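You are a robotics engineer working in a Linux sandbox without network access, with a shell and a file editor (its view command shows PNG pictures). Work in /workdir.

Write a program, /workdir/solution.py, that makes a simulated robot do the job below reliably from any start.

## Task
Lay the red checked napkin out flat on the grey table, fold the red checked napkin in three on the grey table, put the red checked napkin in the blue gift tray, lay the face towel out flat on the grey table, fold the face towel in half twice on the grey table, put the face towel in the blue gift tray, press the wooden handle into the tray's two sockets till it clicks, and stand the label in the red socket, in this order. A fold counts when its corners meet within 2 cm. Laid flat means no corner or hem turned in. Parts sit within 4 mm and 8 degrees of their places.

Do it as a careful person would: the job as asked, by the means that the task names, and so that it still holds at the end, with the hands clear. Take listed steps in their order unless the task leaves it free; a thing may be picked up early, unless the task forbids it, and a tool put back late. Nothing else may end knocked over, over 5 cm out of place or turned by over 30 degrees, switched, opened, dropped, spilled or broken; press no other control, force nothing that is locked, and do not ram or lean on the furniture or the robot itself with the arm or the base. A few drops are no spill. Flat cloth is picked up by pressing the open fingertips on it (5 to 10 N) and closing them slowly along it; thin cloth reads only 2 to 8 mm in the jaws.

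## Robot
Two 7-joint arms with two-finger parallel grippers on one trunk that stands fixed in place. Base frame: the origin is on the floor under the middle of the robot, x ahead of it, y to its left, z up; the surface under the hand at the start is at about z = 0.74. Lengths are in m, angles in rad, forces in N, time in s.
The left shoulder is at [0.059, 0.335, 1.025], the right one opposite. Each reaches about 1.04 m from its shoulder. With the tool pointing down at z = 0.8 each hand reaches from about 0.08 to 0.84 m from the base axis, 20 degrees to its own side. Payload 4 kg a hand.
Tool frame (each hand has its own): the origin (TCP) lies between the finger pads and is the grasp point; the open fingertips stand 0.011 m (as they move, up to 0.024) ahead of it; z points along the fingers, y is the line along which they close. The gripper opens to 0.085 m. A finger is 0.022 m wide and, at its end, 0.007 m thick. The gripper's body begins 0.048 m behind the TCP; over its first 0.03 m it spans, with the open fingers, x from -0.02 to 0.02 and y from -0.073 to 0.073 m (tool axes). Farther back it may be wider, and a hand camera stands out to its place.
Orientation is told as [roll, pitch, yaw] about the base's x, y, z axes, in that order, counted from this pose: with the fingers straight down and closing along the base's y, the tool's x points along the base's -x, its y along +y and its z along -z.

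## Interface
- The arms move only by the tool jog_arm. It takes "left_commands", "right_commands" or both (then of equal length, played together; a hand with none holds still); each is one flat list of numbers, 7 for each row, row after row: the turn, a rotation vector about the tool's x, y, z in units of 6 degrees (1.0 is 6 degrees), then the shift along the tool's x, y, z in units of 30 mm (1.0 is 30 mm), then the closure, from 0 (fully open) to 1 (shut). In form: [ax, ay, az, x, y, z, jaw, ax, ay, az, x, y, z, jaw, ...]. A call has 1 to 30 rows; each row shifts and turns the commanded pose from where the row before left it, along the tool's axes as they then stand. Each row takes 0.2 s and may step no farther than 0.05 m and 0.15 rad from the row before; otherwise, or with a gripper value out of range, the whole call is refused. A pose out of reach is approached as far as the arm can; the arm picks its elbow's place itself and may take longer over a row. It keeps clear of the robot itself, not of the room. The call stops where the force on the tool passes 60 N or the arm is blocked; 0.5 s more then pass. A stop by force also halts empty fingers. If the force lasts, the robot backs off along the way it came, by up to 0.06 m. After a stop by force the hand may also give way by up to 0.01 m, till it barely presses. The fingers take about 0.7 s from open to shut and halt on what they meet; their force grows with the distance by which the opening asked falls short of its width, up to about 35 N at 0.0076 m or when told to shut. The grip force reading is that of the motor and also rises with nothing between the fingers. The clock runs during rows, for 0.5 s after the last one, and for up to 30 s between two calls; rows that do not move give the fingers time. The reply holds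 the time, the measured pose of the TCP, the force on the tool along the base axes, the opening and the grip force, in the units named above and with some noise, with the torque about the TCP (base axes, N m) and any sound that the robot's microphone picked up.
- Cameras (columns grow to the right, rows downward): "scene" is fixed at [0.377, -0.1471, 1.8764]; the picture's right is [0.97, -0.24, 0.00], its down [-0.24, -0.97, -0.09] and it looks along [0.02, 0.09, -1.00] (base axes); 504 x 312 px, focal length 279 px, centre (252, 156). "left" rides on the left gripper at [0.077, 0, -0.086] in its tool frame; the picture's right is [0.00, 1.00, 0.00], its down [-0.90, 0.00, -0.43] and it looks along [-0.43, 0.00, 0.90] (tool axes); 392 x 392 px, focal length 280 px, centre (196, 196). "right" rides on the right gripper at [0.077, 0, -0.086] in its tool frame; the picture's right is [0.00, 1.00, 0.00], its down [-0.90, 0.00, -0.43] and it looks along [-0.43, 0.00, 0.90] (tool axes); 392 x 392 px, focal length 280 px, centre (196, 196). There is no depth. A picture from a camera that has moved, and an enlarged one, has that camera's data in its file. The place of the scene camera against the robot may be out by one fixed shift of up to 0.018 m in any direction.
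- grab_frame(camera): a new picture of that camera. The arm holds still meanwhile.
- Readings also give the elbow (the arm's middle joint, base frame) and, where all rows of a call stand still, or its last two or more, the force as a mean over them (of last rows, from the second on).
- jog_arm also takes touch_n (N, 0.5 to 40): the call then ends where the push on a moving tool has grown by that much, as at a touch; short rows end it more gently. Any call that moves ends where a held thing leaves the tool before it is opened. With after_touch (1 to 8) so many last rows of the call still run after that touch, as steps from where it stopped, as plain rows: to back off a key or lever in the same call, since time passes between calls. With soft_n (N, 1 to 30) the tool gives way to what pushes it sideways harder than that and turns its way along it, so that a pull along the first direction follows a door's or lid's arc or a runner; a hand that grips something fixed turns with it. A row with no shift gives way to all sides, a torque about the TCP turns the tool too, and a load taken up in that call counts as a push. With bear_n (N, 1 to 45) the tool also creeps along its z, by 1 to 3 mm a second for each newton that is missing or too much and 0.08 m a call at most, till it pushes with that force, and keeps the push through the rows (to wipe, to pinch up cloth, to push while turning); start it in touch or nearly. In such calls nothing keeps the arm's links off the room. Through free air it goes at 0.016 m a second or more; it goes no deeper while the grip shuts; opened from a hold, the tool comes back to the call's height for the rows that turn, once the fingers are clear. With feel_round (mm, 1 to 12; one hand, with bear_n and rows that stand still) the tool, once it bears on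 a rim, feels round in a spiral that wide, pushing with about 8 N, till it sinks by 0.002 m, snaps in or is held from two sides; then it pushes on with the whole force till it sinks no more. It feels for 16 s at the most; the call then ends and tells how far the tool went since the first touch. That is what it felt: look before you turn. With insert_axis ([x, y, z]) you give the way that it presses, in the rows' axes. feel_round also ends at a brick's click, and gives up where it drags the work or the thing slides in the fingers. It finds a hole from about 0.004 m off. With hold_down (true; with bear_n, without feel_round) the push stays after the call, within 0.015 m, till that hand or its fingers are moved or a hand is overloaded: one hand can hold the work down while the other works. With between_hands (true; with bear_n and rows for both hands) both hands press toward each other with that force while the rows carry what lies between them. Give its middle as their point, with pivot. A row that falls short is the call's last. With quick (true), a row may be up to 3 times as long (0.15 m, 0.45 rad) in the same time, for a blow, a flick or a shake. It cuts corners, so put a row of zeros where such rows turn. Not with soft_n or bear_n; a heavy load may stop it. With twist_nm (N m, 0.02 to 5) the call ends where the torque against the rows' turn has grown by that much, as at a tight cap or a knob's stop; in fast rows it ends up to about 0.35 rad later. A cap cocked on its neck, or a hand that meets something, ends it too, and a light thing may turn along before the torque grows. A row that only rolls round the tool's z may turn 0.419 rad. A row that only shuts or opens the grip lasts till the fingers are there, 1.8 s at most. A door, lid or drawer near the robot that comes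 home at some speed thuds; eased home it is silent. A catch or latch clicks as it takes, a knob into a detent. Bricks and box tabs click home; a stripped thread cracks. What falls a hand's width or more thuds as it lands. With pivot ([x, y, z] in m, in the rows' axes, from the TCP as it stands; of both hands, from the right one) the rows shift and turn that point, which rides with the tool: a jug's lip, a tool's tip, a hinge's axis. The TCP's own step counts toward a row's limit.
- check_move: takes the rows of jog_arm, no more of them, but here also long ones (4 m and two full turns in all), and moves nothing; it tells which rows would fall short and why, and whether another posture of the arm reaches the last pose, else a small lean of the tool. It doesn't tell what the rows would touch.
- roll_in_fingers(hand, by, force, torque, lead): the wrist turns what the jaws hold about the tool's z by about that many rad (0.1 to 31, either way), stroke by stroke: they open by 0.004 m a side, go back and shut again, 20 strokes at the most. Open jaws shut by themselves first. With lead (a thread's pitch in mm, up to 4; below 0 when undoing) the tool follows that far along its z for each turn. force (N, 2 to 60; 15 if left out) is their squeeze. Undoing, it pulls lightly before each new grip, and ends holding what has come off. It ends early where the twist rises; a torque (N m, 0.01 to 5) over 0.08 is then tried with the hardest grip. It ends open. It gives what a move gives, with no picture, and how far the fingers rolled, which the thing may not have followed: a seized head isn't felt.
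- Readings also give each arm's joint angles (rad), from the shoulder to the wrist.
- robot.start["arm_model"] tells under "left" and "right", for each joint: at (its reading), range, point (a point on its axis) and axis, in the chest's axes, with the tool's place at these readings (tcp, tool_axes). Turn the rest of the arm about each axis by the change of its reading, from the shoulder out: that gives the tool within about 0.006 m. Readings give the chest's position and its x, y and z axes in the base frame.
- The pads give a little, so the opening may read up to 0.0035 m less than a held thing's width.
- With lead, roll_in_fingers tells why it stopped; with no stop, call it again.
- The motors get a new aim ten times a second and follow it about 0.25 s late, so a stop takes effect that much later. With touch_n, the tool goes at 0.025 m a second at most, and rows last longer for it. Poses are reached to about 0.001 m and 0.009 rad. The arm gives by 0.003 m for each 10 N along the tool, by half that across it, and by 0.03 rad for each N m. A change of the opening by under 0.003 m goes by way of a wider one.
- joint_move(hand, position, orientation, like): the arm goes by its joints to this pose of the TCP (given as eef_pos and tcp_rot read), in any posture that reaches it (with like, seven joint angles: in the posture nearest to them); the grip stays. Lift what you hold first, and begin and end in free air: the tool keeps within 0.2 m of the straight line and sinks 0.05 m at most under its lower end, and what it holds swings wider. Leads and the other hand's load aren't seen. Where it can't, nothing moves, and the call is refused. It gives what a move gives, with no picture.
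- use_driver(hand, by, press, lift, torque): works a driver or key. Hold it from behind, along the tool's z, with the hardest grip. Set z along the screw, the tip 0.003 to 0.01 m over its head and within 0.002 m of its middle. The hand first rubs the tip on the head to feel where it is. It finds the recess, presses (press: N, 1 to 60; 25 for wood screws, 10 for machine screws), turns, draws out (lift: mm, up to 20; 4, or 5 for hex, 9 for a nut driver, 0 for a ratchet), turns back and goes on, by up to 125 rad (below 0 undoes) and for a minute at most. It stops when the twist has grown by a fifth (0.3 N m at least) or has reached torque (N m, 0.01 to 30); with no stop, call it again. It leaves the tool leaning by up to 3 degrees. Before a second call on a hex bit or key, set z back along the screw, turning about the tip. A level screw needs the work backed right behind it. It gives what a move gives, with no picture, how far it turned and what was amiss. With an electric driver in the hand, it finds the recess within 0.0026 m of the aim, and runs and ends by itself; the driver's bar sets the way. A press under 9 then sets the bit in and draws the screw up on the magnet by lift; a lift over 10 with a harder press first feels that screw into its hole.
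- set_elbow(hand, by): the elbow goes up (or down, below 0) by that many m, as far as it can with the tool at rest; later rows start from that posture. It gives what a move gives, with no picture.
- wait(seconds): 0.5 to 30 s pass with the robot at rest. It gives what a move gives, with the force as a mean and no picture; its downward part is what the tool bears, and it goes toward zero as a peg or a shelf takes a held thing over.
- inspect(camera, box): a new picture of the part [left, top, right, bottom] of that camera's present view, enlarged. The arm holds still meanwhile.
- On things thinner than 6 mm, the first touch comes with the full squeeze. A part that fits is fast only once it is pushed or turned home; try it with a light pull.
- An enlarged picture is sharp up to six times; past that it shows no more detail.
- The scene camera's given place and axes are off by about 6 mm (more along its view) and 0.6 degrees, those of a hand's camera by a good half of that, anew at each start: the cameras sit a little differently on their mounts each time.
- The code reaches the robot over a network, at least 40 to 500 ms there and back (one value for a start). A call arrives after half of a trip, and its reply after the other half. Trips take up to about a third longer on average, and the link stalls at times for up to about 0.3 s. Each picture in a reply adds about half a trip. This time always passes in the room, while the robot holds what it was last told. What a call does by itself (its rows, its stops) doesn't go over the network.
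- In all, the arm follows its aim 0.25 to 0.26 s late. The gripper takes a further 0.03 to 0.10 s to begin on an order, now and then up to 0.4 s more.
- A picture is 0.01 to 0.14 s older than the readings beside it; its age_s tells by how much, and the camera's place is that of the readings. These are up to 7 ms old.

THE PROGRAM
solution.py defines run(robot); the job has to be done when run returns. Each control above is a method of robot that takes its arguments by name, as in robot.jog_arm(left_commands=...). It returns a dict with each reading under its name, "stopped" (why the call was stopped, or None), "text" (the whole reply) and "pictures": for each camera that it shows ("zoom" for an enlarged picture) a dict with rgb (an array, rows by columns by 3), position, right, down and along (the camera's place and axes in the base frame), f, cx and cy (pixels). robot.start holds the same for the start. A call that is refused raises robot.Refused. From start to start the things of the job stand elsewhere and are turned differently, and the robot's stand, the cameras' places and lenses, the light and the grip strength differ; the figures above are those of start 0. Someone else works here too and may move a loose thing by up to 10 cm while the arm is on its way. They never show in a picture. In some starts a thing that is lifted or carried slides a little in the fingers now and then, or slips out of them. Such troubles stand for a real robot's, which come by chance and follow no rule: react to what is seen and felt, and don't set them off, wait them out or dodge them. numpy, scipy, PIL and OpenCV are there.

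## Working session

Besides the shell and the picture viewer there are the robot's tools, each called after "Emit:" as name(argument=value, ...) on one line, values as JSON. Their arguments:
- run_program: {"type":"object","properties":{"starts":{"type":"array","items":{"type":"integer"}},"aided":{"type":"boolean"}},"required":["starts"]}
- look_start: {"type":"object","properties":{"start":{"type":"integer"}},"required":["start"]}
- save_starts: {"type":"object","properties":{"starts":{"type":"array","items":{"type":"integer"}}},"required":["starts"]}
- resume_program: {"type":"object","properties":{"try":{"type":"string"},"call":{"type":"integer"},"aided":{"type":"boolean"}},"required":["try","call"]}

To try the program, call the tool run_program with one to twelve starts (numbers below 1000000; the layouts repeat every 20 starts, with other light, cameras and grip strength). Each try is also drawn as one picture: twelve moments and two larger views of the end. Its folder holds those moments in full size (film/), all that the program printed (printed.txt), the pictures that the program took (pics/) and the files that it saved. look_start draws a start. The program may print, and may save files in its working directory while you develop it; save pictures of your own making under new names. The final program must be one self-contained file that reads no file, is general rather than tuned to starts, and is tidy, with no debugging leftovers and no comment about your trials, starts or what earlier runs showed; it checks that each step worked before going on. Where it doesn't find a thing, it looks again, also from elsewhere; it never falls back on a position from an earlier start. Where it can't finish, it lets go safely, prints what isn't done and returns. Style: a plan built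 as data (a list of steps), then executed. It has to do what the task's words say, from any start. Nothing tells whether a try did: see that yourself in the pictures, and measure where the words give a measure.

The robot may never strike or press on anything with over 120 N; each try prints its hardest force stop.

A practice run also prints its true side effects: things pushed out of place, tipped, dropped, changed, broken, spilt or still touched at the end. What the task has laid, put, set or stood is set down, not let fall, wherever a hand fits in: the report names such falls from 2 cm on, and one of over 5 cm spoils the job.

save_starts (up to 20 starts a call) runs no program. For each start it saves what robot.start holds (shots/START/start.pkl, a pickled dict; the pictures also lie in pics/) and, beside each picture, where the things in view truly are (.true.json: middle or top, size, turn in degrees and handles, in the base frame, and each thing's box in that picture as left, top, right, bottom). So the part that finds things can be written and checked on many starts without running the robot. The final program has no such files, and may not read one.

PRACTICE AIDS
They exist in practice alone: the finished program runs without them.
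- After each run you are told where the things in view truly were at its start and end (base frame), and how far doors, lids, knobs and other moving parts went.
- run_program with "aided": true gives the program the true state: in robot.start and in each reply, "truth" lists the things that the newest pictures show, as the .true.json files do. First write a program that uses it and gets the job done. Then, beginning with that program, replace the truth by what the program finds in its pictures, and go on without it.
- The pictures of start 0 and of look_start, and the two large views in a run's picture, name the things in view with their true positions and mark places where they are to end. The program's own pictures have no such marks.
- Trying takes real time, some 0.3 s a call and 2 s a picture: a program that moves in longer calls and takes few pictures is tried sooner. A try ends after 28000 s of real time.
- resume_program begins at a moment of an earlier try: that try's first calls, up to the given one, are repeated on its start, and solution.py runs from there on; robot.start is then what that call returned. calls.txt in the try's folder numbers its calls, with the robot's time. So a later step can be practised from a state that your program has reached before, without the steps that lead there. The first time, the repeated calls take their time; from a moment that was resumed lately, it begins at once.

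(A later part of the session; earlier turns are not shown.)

```bash
cd /workdir; ls; wc -l src/*; cat body.py; for k in 101 104 106; do echo == $k; cat runs/028_start$k/log.txt | cut -c1-220 | tail -n 70; done
```

```text
__pycache__
body.py
body_mock.py
body_unfold.py
build.sh
calib.pkl
dv.py
ed.py
grid.py
lib0.py
lv.py
mock.py
mont.py
old
p1.py
pics
q0.txt
queue.txt
runs
seq.py
shots
sol.py
solution.py
src
start0
stat1.py
stat2.py
stat3.py
stat4.py
summ.py
t1.py
t10.py
t11.py
t12.py
t13.py
t14.py
t15.py
t16.py
t17.py
t2.py
t20.py
t21.py
t22.py
t23.py
t24.py
t3.py
t4.py
t5.py
t6.py
t7.py
t8.py
t9.py
tmp
   225 src/10_core.py
    90 src/20_view.py
    68 src/25_calibrate.py
   180 src/30_outline.py
    41 src/40_room.py
   171 src/45_worker.py
   219 src/47_things.py
   190 src/50_cloth.py
   252 src/52_spread.py
   163 src/54_fold.py
   195 src/60_fitting.py
    61 src/70_plan.py
   120 src/90_dev.py
  1975 total
def adjusted(W, plan):
    V.update(limit=2000, mat=0.025)
    return plan[:4]+plan[11:]
run=guarded(run)
== 101
    0 #step 0 calibrate the left camera
   56 calib 801 534 [-0.7992, -6.0929, 4.0782, -1.593, 1.2491, -6.898]
   56 #step 32 calibrate the right camera
  115 calib 1666 894 [0.9808, -0.0013, -0.0169, 1.391, 1.8453, 4.7309]
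  115 #step 76 survey the table
  130 straightened left t 96.9 p [0.42, 0.4, 1.08, 0.801, 0.096, -0.002] err [0.0, 0.0, 0.0, 0.0, 0.0, 0.0] F [0.7, -0.6, -0.1] open 0.0849 q [-1.0, 0.3, -1.0, 1.5, 0.2, 1.5, 2.3]  
  138 block [0.5005, -0.4163] 179.8998 0.3528 0.1925
  138 cmp gift tray [0.5005, -0.4163] -0.1 err [1.0, -1.3] -0.1 0.356 0.2
  146 block [0.8393, 0.3961] -85.912 0.1969 0.0987
  146 cmp woven caddy [0.8393, 0.3961] no truth
  149 cmp woven table mat [0.4031, 0.2198] -5.0 err [0.1, -0.2] 1.0 0.19 0.19
  149 cmp woven table mat [0.6285, 0.2199] 1.0 err [3.5, 2.9] 4.0 0.19 0.19
  149 #step 111 slide the holder out of the way
  154 block [0.6541, -0.1068] -80.4762 0.3119 0.0483
  154 cmp trimmings holder [0.6541, -0.1068] -80.5 err [0.1, 0.2] -0.5 0.313 0.049
  165 gripped left t 125.2 p [0.638, -0.021, 0.795, 0.166, -0.777, 0.002] err [-1.9, 0.3, -0.3, -0.2, 3.0, 2.0] F [-0.9, 1.3, 2.5] open 0.0149 q [0.5, 1.0, -0.6, 1.5, 1.7, 1.0, 1.0]  
  165 gripped right t 125.2 p [0.677, -0.239, 0.794, 0.182, -0.777, -0.017] err [0.3, 0.6, -0.7, 15.8, 3.0, -17.0] F [0.4, -0.9, 0.0] open 0.0146 q [-0.5, 1.2, -1.0, 2.0, 2.4, 0.8, 1.3]  
  171 slid left t 128.4 p [0.764, -0.025, 0.794, 0.0, -0.773, 0.002] err [-1.2, 0.2, -0.9, 0.0, 7.0, 2.0] F [0.4, 0.8, 1.9] open 0.0147 q [0.4, 1.2, -0.6, 1.2, 1.7, 0.8, 1.4]  
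  171 slid right t 128.4 p [0.765, -0.246, 0.794, 0.012, -0.775, -0.019] err [0.2, 0.2, -1.2, 12.0, 5.0, -19.0] F [0.4, -2.9, -0.5] open 0.0142 q [-0.4, 1.2, -1.0, 1.7, 2.2, 0.8, 1.4]  
  180 block [0.7648, -0.1106] -90.2528 0.3106 0.0485
  180 cmp trimmings holder [0.7648, -0.1106] -90.3 err [0.8, 0.4] -0.3 0.313 0.049
  180 #step 136 slide the holder within reach
  184 block [0.7647, -0.1108] -90.3454 0.311 0.0484
  184 cmp trimmings holder [0.7647, -0.1108] -90.3 err [0.7, 0.2] -0.3 0.313 0.049
  192 gripped left t 147.6 p [0.764, -0.025, 0.795, -0.007, -0.778, 0.003] err [-1.6, -0.7, -0.4, -1.0, 2.0, 3.0] F [0.2, -0.9, 2.1] open 0.0158 q [0.4, 1.2, -0.6, 1.2, 1.7, 0.8, 1.4]  
  192 gripped right t 147.6 p [0.763, -0.245, 0.794, 0.003, -0.777, -0.007] err [-0.6, 0.6, -0.6, 9.0, 3.0, -7.0] F [0.0, 1.9, 0.2] open 0.0165 q [-0.3, 1.2, -0.9, 1.7, 2.2, 0.8, 1.4]  
  199 slid left t 151.4 p [0.609, -0.025, 0.796, -0.009, -0.773, 0.009] err [-1.4, -0.5, 0.9, -9.0, 7.0, 9.0] F [1.4, -1.2, 0.1] open 0.0158 q [0.5, 1.0, -0.6, 1.7, 1.8, 0.9, 0.9]  
  199 slid right t 151.4 p [0.609, -0.245, 0.795, 0.004, -0.778, -0.007] err [-1.1, 0.7, 0.1, 4.0, 2.0, -7.0] F [0.2, 1.9, 1.0] open 0.0159 q [-0.4, 1.1, -1.0, 2.2, 2.4, 1.1, 1.0]  
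  210 block [0.6139, -0.1124] -90.0 0.3109 0.0565
  210 cmp trimmings holder [0.6101, -0.1124] -90.0 err [1.1, -0.4] 0.0 0.313 0.049
  210 #step 159 press the wooden handle into the tray's sockets
  215 block [0.5006, -0.4151] 179.9404 0.3529 0.1944
  215 cmp gift tray [0.5006, -0.4151] -0.1 err [1.1, -0.1] -0.1 0.356 0.2
  219 socket 446 116 [0.4999, -0.5256] [0.5004, -0.5251] [0.5004, -0.5256]
  222 socket 446 116 [0.5002, -0.3046] [0.5001, -0.3048] [0.5007, -0.3046]
  226 block [0.6141, -0.1131] -90.0 0.3106 0.0566
  226 cmp trimmings holder [0.6103, -0.1131] -90.0 err [1.3, -1.1] 0.0 0.313 0.049
  235 gripped right t 183.5 p [0.608, -0.137, 0.886, -1.567, -0.002, -0.004] err [-1.9, 0.0, -0.5, 3.8, -2.0, -4.0] F [0.2, 0.1, 0.7] open 0.0068 q [-0.1, 1.0, -1.0, 1.2, 0.8, 1.3, 0.7]  
  238 lifted right t 185.5 p [0.608, -0.137, 0.92, -1.565, -0.002, -0.006] err [-2.0, 0.5, -1.0, 5.8, -2.0, -6.0] F [0.4, 0.0, -0.2] open 0.0068 q [-0.1, 0.9, -1.0, 1.1, 0.7, 1.4, 0.8]  
  258 gauge [[-109.8184, 0.1635, 138.7509], [111.3065, -0.0925, 137.782]] [[0.0084, -0.0034, -1.0], [-0.0023, -0.0042, -1.0]]
  270 miss [-0.0997, -0.1684, 9.1317] 0.007
  274 depth 0.0291 [-0.2, 0.5, -0.1] ['heard: snap']
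  281 seen in 0.6 None
  285 seen in -0.6 None
  288 seen in 1.2 None
  291 seen in -1.2 None
  291 #failed the wooden handle does not go home
  292 #step 225 press the wooden handle into the tray's sockets
  298 block [0.5001, -0.414] -179.7613 0.3533 0.1954
  298 cmp gift tray [0.5001, -0.414] 0.2 err [0.6, -0.0] 0.2 0.356 0.2
  302 socket 598 0 [nan, nan] [0.5014, -0.5186] [0.5006, -0.5245]
  304 socket 634 0 [nan, nan] [0.5011, -0.5167] [0.5006, -0.5245]
  306 socket 612 0 [nan, nan] [0.5007, -0.5163] [0.5006, -0.5245]
  306 #failed the socket for the wooden handle is not to be seen
  308 #step 236 slide the holder back to its place
  313 block [0.6099, -0.1123] -89.7044 0.3095 0.0487
  313 cmp trimmings holder [0.6099, -0.1123] -89.7 err [0.9, -0.3] 0.3 0.313 0.049
  321 gripped right t 249.4 p [0.611, -0.112, 0.766, -1.571, 0.002, 0.0] err [1.0, 0.5, 0.5, -5.4, 2.0, 0.0] F [0.0, 0.6, -0.7] open 0.0499 q [-0.0, 1.2, -0.9, 1.3, 0.9, 1.2, 0.6]  
  324 slid right t 251.4 p [0.655, -0.106, 0.766, -1.408, 0.0, 0.0] err [1.1, 0.9, 0.4, -3.4, 0.0, 0.0] F [-0.8, -1.2, -0.7] open 0.0499 q [0.0, 1.2, -0.9, 1.0, 0.9, 1.2, 0.9]  
  334 block [0.6558, -0.1063] -80.5007 0.3101 0.0487
  334 cmp trimmings holder [0.6558, -0.1063] -80.5 err [0.8, -1.3] -0.5 0.313 0.049
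  334 #step 259 slide the mats back to their places
  338 cmp woven table mat [0.4032, 0.2196] -7.0 err [0.2, -0.4] -1.0 0.19 0.19
  338 cmp woven table mat [0.6275, 0.2191] -1.0 err [2.5, 2.1] 2.0 0.19 0.19
  338 #step 263 take the hands clear
== 104
  272 block [0.6484, 0.1208] 8.9555 0.1623 0.0321
  274 STOP None ['right hand out of reach, approached as far as the arm can: row 4 (row 4: joint 6, 7 at its end (1 is at the shoulder); short by 0.004 m and 0.035 rad)'] {'left': [0.483, 0.255, 1.12, 1.18, 0.091, -0.103
  275 STOP None ['right hand out of reach, approached as far as the arm can: row 1 (row 1: joint 6, 7 at its end (1 is at the shoulder); short by 0.013 m and 0.105 rad)'] {'right': [0.455, -0.435, 1.09, -1.169, 0.053, 0.
  278 STOP None ['right hand out of reach, approached as far as the arm can: row 1 (row 1: joint 6, 7 at its end (1 is at the shoulder); short by 0.021 m and 0.087 rad)'] {'left': [0.471, 0.285, 1.113, 1.105, 0.094, -0.0
  281 STOP None ['right hand out of reach, approached as far as the arm can: row 1 (row 1: joint 6, 7 at its end (1 is at the shoulder); short by 0.027 m and 0.105 rad)'] {'right': [0.454, -0.435, 1.09, -1.169, 0.045, 0.
  283 STOP None ['right hand out of reach, approached as far as the arm can: row 1 (row 1: joint 6, 7 at its end (1 is at the shoulder); short by 0.035 m and 0.105 rad)'] {'left': [0.459, 0.318, 1.105, 1.019, 0.096, -0.0
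  284 STOP None ['right hand out of reach, approached as far as the arm can: row 1 (row 1: joint 6, 7 at its end (1 is at the shoulder); short by 0.036 m and 0.105 rad)'] {'right': [0.455, -0.434, 1.091, -1.178, 0.042, 0
  287 STOP None ['right hand out of reach, approached as far as the arm can: row 1 (row 1: joint 6, 7 at its end (1 is at the shoulder); short by 0.037 m and 0.052 rad)'] {'left': [0.454, 0.326, 1.101, 0.995, 0.094, -0.0
  288 STOP None ['right hand out of reach, approached as far as the arm can: row 1 (row 1: joint 6, 7 at its end (1 is at the shoulder); short by 0.036 m and 0.052 rad)'] {'right': [0.455, -0.43, 1.09, -1.176, 0.038, 0.0
  291 STOP None ['right hand out of reach, approached as far as the arm can: row 1 (row 1: joint 6, 7 at its end (1 is at the shoulder); short by 0.032 m and 0.105 rad)'] {'left': [0.444, 0.345, 1.096, 0.946, 0.099, -0.0
  291 STOP None ['right hand out of reach, approached as far as the arm can: row 1 (row 1: joint 6, 7 at its end (1 is at the shoulder); short by 0.033 m and 0.105 rad)'] {'right': [0.455, -0.429, 1.09, -1.178, 0.03, 0.0
  294 STOP None ['right hand out of reach, approached as far as the arm can: row 1 (row 1: joint 6, 7 at its end (1 is at the shoulder); short by 0.034 m and 0.105 rad)'] {'left': [0.439, 0.36, 1.092, 0.913, 0.096, -0.03
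  295 STOP None ['right hand out of reach, approached as far as the arm can: row 1 (row 1: joint 6, 7 at its end (1 is at the shoulder); short by 0.034 m and 0.105 rad)'] {'right': [0.454, -0.429, 1.091, -1.178, 0.026, 0
  301 block [0.6546, 0.1268] -170.7851 0.1629 0.0342
  303 STOP None ['right hand out of reach, approached as far as the arm can: row 3 (row 3: joint 6, 7 at its end (1 is at the shoulder); short by 0.008 m and 0.035 rad)'] {'left': [0.556, 0.277, 1.093, 1.276, 0.075, -0.1
  304 STOP None ['right hand out of reach, approached as far as the arm can: row 1 (row 1: joint 6, 7 at its end (1 is at the shoulder); short by 0.031 m and 0.105 rad)'] {'right': [0.499, -0.433, 1.087, -1.07, 0.052, 0.
  307 STOP None ['right hand out of reach, approached as far as the arm can: row 1 (row 1: joint 6, 7 at its end (1 is at the shoulder); short by 0.02 m and 0.105 rad)'] {'left': [0.528, 0.303, 1.089, 1.176, 0.077, -0.13
  307 STOP None ['right hand out of reach, approached as far as the arm can: row 1 (row 1: joint 6, 7 at its end (1 is at the shoulder); short by 0.027 m and 0.122 rad)'] {'right': [0.497, -0.432, 1.088, -1.075, 0.051, 0
  310 STOP None ['right hand out of reach, approached as far as the arm can: row 1 (row 1: joint 6, 7 at its end (1 is at the shoulder); short by 0.034 m and 0.122 rad)'] {'left': [0.5, 0.33, 1.088, 1.08, 0.089, -0.096],
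  311 STOP None ['right hand out of reach, approached as far as the arm can: row 1 (row 1: joint 6, 7 at its end (1 is at the shoulder); short by 0.034 m and 0.122 rad)'] {'right': [0.496, -0.432, 1.089, -1.08, 0.046, 0.
  316 straightened right t 232.4 p [0.42, -0.45, 1.08, -0.797, 0.101, 0.004] err [0.0, 0.0, 0.0, -0.0, 0.0, 0.0] F [0.9, 0.1, 0.0] open 0.0852 q [0.6, 0.5, 1.4, 1.5, -0.5, 1.7, -3.1]  
  317 STOP None ['right hand out of reach, approached as far as the arm can: row 3 (row 3: joint 6, 7 at its end (1 is at the shoulder); short by 0.021 m and 0.052 rad)'] {'left': [0.475, 0.351, 1.084, 0.984, 0.091, -0.0
  318 STOP None ['right hand out of reach, approached as far as the arm can: row 1 (row 1: joint 6, 7 at its end (1 is at the shoulder); short by 0.037 m and 0.07 rad)'] {'right': [0.441, -0.344, 1.085, -1.019, 0.066, 0.
  321 STOP None ['right hand out of reach, approached as far as the arm can: row 1 (row 1: joint 6, 7 at its end (1 is at the shoulder); short by 0.018 m and 0.105 rad)'] {'left': [0.464, 0.362, 1.082, 0.951, 0.096, -0.0
  322 STOP None ['right hand out of reach, approached as far as the arm can: row 1 (row 1: joint 6, 7 at its end (1 is at the shoulder); short by 0.018 m and 0.105 rad)'] {'right': [0.442, -0.345, 1.085, -1.028, 0.067, 0
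  324 STOP None ['right hand out of reach, approached as far as the arm can: row 1 (row 1: joint 6, 7 at its end (1 is at the shoulder); short by 0.026 m and 0.105 rad)'] {'left': [0.454, 0.37, 1.082, 0.92, 0.093, -0.036
  325 STOP None ['right hand out of reach, approached as far as the arm can: row 1 (row 1: joint 6, 7 at its end (1 is at the shoulder); short by 0.024 m and 0.105 rad)'] {'right': [0.441, -0.347, 1.086, -1.028, 0.059, 0
  335 block [0.6483, 0.1209] 8.9856 0.1622 0.0321
  337 STOP None ['right hand out of reach, approached as far as the arm can: row 4 (row 4: joint 6, 7 at its end (1 is at the shoulder); short by 0.005 m and 0.035 rad)'] {'left': [0.483, 0.259, 1.121, 1.181, 0.099, -0.1
  337 STOP None ['right hand out of reach, approached as far as the arm can: row 1 (row 1: joint 6, 7 at its end (1 is at the shoulder); short by 0.013 m and 0.105 rad)'] {'right': [0.455, -0.433, 1.091, -1.164, 0.049, 0
  340 STOP None ['right hand out of reach, approached as far as the arm can: row 1 (row 1: joint 6, 7 at its end (1 is at the shoulder); short by 0.027 m and 0.105 rad)'] {'left': [0.467, 0.296, 1.114, 1.08, 0.098, -0.08
  341 STOP None ['right hand out of reach, approached as far as the arm can: row 1 (row 1: joint 6, 7 at its end (1 is at the shoulder); short by 0.026 m and 0.105 rad)'] {'right': [0.454, -0.433, 1.091, -1.164, 0.045, 0
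  344 STOP None ['right hand out of reach, approached as far as the arm can: row 1 (row 1: joint 6, 7 at its end (1 is at the shoulder); short by 0.036 m and 0.105 rad)'] {'left': [0.455, 0.322, 1.104, 1.011, 0.1, -0.062
  345 STOP None ['right hand out of reach, approached as far as the arm can: row 1 (row 1: joint 6, 7 at its end (1 is at the shoulder); short by 0.035 m and 0.105 rad)'] {'right': [0.454, -0.432, 1.092, -1.169, 0.04, 0.
  347 STOP None ['right hand out of reach, approached as far as the arm can: row 1 (row 1: joint 6, 7 at its end (1 is at the shoulder); short by 0.037 m and 0.052 rad)'] {'left': [0.452, 0.329, 1.101, 0.986, 0.096, -0.0
  348 STOP None ['right hand out of reach, approached as far as the arm can: row 1 (row 1: joint 6, 7 at its end (1 is at the shoulder); short by 0.037 m and 0.052 rad)'] {'right': [0.454, -0.428, 1.091, -1.168, 0.037, 0
  350 STOP None ['right hand out of reach, approached as far as the arm can: row 1 (row 1: joint 6, 7 at its end (1 is at the shoulder); short by 0.032 m and 0.105 rad)'] {'left': [0.445, 0.348, 1.094, 0.937, 0.101, -0.0
  351 STOP None ['right hand out of reach, approached as far as the arm can: row 1 (row 1: joint 6, 7 at its end (1 is at the shoulder); short by 0.031 m and 0.105 rad)'] {'right': [0.454, -0.428, 1.091, -1.177, 0.033, 0
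  354 STOP None ['right hand out of reach, approached as far as the arm can: row 1 (row 1: joint 6, 7 at its end (1 is at the shoulder); short by 0.035 m and 0.105 rad)'] {'left': [0.439, 0.362, 1.091, 0.906, 0.103, -0.0
  355 STOP None ['right hand out of reach, approached as far as the arm can: row 1 (row 1: joint 6, 7 at its end (1 is at the shoulder); short by 0.035 m and 0.105 rad)'] {'right': [0.454, -0.427, 1.092, -1.178, 0.026, 0
  362 block [0.6543, 0.1269] -171.0961 0.1624 0.0344
  364 STOP None ['right hand out of reach, approached as far as the arm can: row 3 (row 3: joint 6, 7 at its end (1 is at the shoulder); short by 0.006 m and 0.017 rad)'] {'left': [0.555, 0.278, 1.091, 1.272, 0.07, -0.17
  365 STOP None ['right hand out of reach, approached as far as the arm can: row 1 (row 1: joint 6, 7 at its end (1 is at the shoulder); short by 0.031 m and 0.105 rad)'] {'right': [0.5, -0.433, 1.087, -1.073, 0.049, 0.1
  368 STOP None ['right hand out of reach, approached as far as the arm can: row 1 (row 1: joint 6, 7 at its end (1 is at the shoulder); short by 0.021 m and 0.105 rad)'] {'left': [0.529, 0.301, 1.087, 1.182, 0.08, -0.13
  369 STOP None ['right hand out of reach, approached as far as the arm can: row 1 (row 1: joint 6, 7 at its end (1 is at the shoulder); short by 0.026 m and 0.122 rad)'] {'right': [0.499, -0.433, 1.087, -1.075, 0.051, 0
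  372 STOP None ['right hand out of reach, approached as far as the arm can: row 1 (row 1: joint 6, 7 at its end (1 is at the shoulder); short by 0.033 m and 0.122 rad)'] {'left': [0.5, 0.328, 1.086, 1.081, 0.08, -0.098]
  373 STOP None ['right hand out of reach, approached as far as the arm can: row 1 (row 1: joint 6, 7 at its end (1 is at the shoulder); short by 0.034 m and 0.122 rad)'] {'right': [0.498, -0.432, 1.088, -1.084, 0.038, 0
  374 #failed the gift tray is nowhere to be seen
  377 #step 274 slide the holder back to its place
  377 #step 274 slide the mats back to their places
  380 Traceback (most recent call last):
  File "solution.py", line 1911, in run
    try: f(robot)
         ~^^^^^^^
  File "solution.py", line 1851, in run
    undone = [step] + [s for s in plan[position + 1:] if not (s.tidy and attempt(worker, s))]
                                                                         ~~~~~~~^^^^^^^^^^^
  File "solution.py", line 1831, in attempt
    step.action()
    ~~~~~~~~~~~^^
  File "solution.py", line 989, in mats_back
    for mat, place in zip(self.find_mats(), self.mat_homes) if mat and place]
                          ~~~~~~~~~~~~~~^^
  File "solution.py", line 920, in find_mats
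    m = Map(self.worker.picture("left"), MAT_SIZE[2], (TABLE_X[0] - 0.02, 0.8), (self.worker.lane, TABLE_Y[1]))
  File "solution.py", line 288, in __init__
    x, y = np.meshgrid(np.arange(xs[0], xs[1], CELL), np.arange(ys[0], ys[1], CELL), indexing="ij")
                                                      ~~~~~~~~~^^^^^^^^^^^^^^^^^^^^
TypeError: unsupported operand type(s) for -: 'float' and 'NoneType'

== 106
  185 gripped right t 139.0 p [0.595, -0.2, 0.794, 0.161, -0.775, -0.014] err [-0.1, 1.0, -0.6, 12.5, 5.0, -14.0] F [0.9, 0.3, 0.9] open 0.0157 q [-0.3, 1.0, -0.9, 2.2, 2.5, 1.0, 0.9]  
  193 slid left t 143.5 p [0.763, -0.024, 0.794, -0.007, -0.784, 0.011] err [-1.7, 0.7, -0.8, -7.0, -4.0, 11.0] F [-1.6, 2.8, 2.6] open 0.0145 q [0.4, 1.1, -0.5, 1.2, 1.6, 0.7, 1.4]  
  193 slid right t 143.5 p [0.766, -0.245, 0.795, 0.016, -0.778, -0.016] err [0.9, 1.1, -0.4, 16.0, 2.0, -16.0] F [-0.1, -1.1, 1.4] open 0.0151 q [-0.2, 1.1, -0.7, 1.7, 2.2, 0.6, 1.3]  
  204 block [0.7643, -0.1108] -90.2931 0.3101 0.0487
  204 cmp trimmings holder [0.7643, -0.1108] -90.3 err [0.3, 0.2] -0.3 0.313 0.049
  204 #step 152 slide the holder within reach
  208 block [0.7643, -0.1112] -90.3471 0.3101 0.0484
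  208 cmp trimmings holder [0.7643, -0.1112] -90.3 err [0.3, -0.2] -0.3 0.313 0.049
  215 gripped left t 163.9 p [0.762, -0.025, 0.795, -0.017, -0.778, 0.014] err [-2.6, -0.2, -0.4, -10.9, 2.0, 14.0] F [0.6, 1.9, -0.1] open 0.0148 q [0.4, 1.1, -0.5, 1.2, 1.6, 0.7, 1.4]  
  215 gripped right t 163.9 p [0.763, -0.245, 0.795, -0.002, -0.779, -0.005] err [-0.8, 0.4, -0.2, 4.1, 1.0, -5.0] F [0.4, -2.7, 0.0] open 0.0155 q [-0.2, 1.0, -0.6, 1.7, 2.2, 0.6, 1.2]  
  223 slid left t 167.8 p [0.608, -0.025, 0.794, -0.015, -0.777, 0.014] err [-1.5, -0.1, -0.6, -15.0, 3.0, 14.0] F [0.8, 0.0, 1.3] open 0.0148 q [0.5, 1.0, -0.5, 1.7, 1.8, 0.9, 0.9]  
  223 slid right t 167.8 p [0.609, -0.245, 0.795, 0.004, -0.78, -0.011] err [-1.1, 0.4, 0.4, 4.0, 0.0, -11.0] F [0.1, -1.4, 0.3] open 0.0155 q [-0.3, 1.0, -0.8, 2.2, 2.4, 1.0, 0.8]  
  232 block [0.6139, -0.1124] -90.308 0.3101 0.0549
  232 cmp trimmings holder [0.611, -0.1124] -90.3 err [-0.0, -1.4] -0.3 0.313 0.049
  232 #step 176 press the wooden handle into the tray's sockets
  238 block [0.5001, -0.4154] 179.959 0.3519 0.1948
  238 cmp gift tray [0.5001, -0.4154] -0.0 err [0.6, -0.4] -0.0 0.356 0.2
  242 socket 466 104 [0.4993, -0.5254] [0.5, -0.5253] [0.5, -0.5259]
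  245 socket 438 116 [0.4996, -0.3039] [0.5, -0.3045] [0.5001, -0.3049]
  249 block [0.614, -0.1119] -90.2107 0.31 0.0548
  249 cmp trimmings holder [0.6111, -0.1118] -90.2 err [0.1, -0.8] -0.2 0.313 0.049
  259 gripped right t 199.8 p [0.61, -0.135, 0.887, -1.573, 0.002, -0.005] err [-1.5, 0.8, 0.6, 1.5, 2.0, -5.0] F [1.5, 0.4, -0.4] open 0.007 q [0.0, 0.9, -0.7, 1.2, 0.6, 1.3, 0.9]  
  261 lifted right t 201.8 p [0.609, -0.135, 0.923, -1.573, 0.002, -0.005] err [-1.7, 0.7, 2.0, 1.5, 2.0, -5.0] F [-0.9, -0.7, 0.1] open 0.007 q [0.0, 0.9, -0.8, 1.1, 0.6, 1.3, 0.9]  
  280 gauge [[-111.2907, 1.7009, 139.3821], [107.6014, 1.687, 140.6099]] [[0.0094, -0.0046, -0.9999], [0.0011, -0.0005, -1.0]]
  292 miss [0.0606, -0.2188, 9.0863] 0.0012
  294 depth -0.0044 [-0.2, 0.2, -0.2] []
  296 miss [0.1606, 1.0812, 8.6863] 0.0012
  298 depth -0.0042 [0.3, 0.5, 0.2] []
  301 miss [0.3606, -1.9188, 8.5863] 0.0012
  303 depth -0.0042 [-0.9, -0.1, 0.0] []
  306 miss [-1.3994, 0.2412, 8.2878] 0.0012
  308 depth -0.0042 [-0.2, -0.2, 0.4] []
  311 miss [-0.0593, -0.0585, 9.0861] 0.0012
  312 depth -0.0043 [0.5, 0.0, 0.9] []
  315 miss [1.4007, 1.5412, 9.1831] 0.0012
  317 depth -0.0039 [-0.1, 1.1, 0.0] []
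  319 miss [-1.5993, -0.9588, 8.8831] 0.0012
  320 depth -0.0048 [0.1, 0.4, -0.1] []
  324 miss [-0.9145, 2.3991, 9.398] -0.0058
  327 depth -0.0042 [-0.3, -0.2, 0.8] []
  330 miss [0.1214, -2.2386, 9.1817] 0.0052
  332 depth -0.0041 [0.1, 0.6, 0.3] []
  334 miss [-2.8651, 1.7826, 8.8865] -0.0038
  336 depth -0.004 [0.6, 1.0, 1.1] []
  338 miss [3.3981, -1.4419, 9.4878] -0.0018
  343 depth 0.0297 [-0.6, -0.3, 0.1] ['heard: snap']
  350 seen in 0.6 (np.float64(0.005971973708683058), np.float64(-0.08966947530420424))
  355 seen in 0.6 None
  358 seen in -0.6 (np.float64(0.015983118587635174), np.float64(0.06965397167611409))
  361 seen in 1.2 None
  365 seen in -1.2 None
  365 #failed the wooden handle does not go home
  367 #step 282 press the wooden handle into the tray's sockets
  372 block [0.5016, -0.415] 179.6283 0.3527 0.1945
  372 cmp gift tray [0.5016, -0.415] -0.4 err [0.1, 0.0] -0.4 0.356 0.2
  376 socket 606 0 [nan, nan] [0.5018, -0.5197] [0.5009, -0.5255]
  378 socket 645 0 [nan, nan] [0.5015, -0.5178] [0.5009, -0.5255]
  380 socket 635 0 [nan, nan] [0.5014, -0.5172] [0.5009, -0.5255]
  380 #failed the socket for the wooden handle is not to be seen
  382 #step 295 slide the holder back to its place
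  388 block [0.6106, -0.1115] -90.3507 0.3092 0.0486
  388 cmp trimmings holder [0.6106, -0.1115] -90.4 err [0.6, -0.5] -0.4 0.313 0.049
  396 gripped right t 308.0 p [0.61, -0.111, 0.766, -1.576, 0.002, -0.002] err [-0.3, 0.2, 1.1, 0.9, 2.0, -2.0] F [-1.4, -0.7, 1.9] open 0.0499 q [0.1, 1.1, -0.6, 1.3, 0.6, 1.0, 0.8]  
  399 slid right t 310.1 p [0.575, -0.069, 0.766, -1.427, 0.003, -0.002] err [0.2, -1.1, 1.0, -4.7, 3.0, -2.0] F [1.7, -1.0, 2.3] open 0.0499 q [0.2, 1.0, -0.6, 1.3, 0.7, 1.0, 0.8]  
  409 block [0.5752, -0.0694] -81.6129 0.3087 0.049
  409 cmp trimmings holder [0.5752, -0.0694] -81.6 err [0.2, -0.4] 0.4 0.313 0.049
  409 #step 318 slide the mats back to their places
  413 cmp woven table mat [0.3975, 0.1171] 7.0 err [1.5, -0.9] -1.0 0.19 0.19
  413 cmp woven table mat [0.6561, 0.2186] -1.0 err [2.1, 2.6] 2.0 0.19 0.19
  413 #step 322 take the hands clear
```

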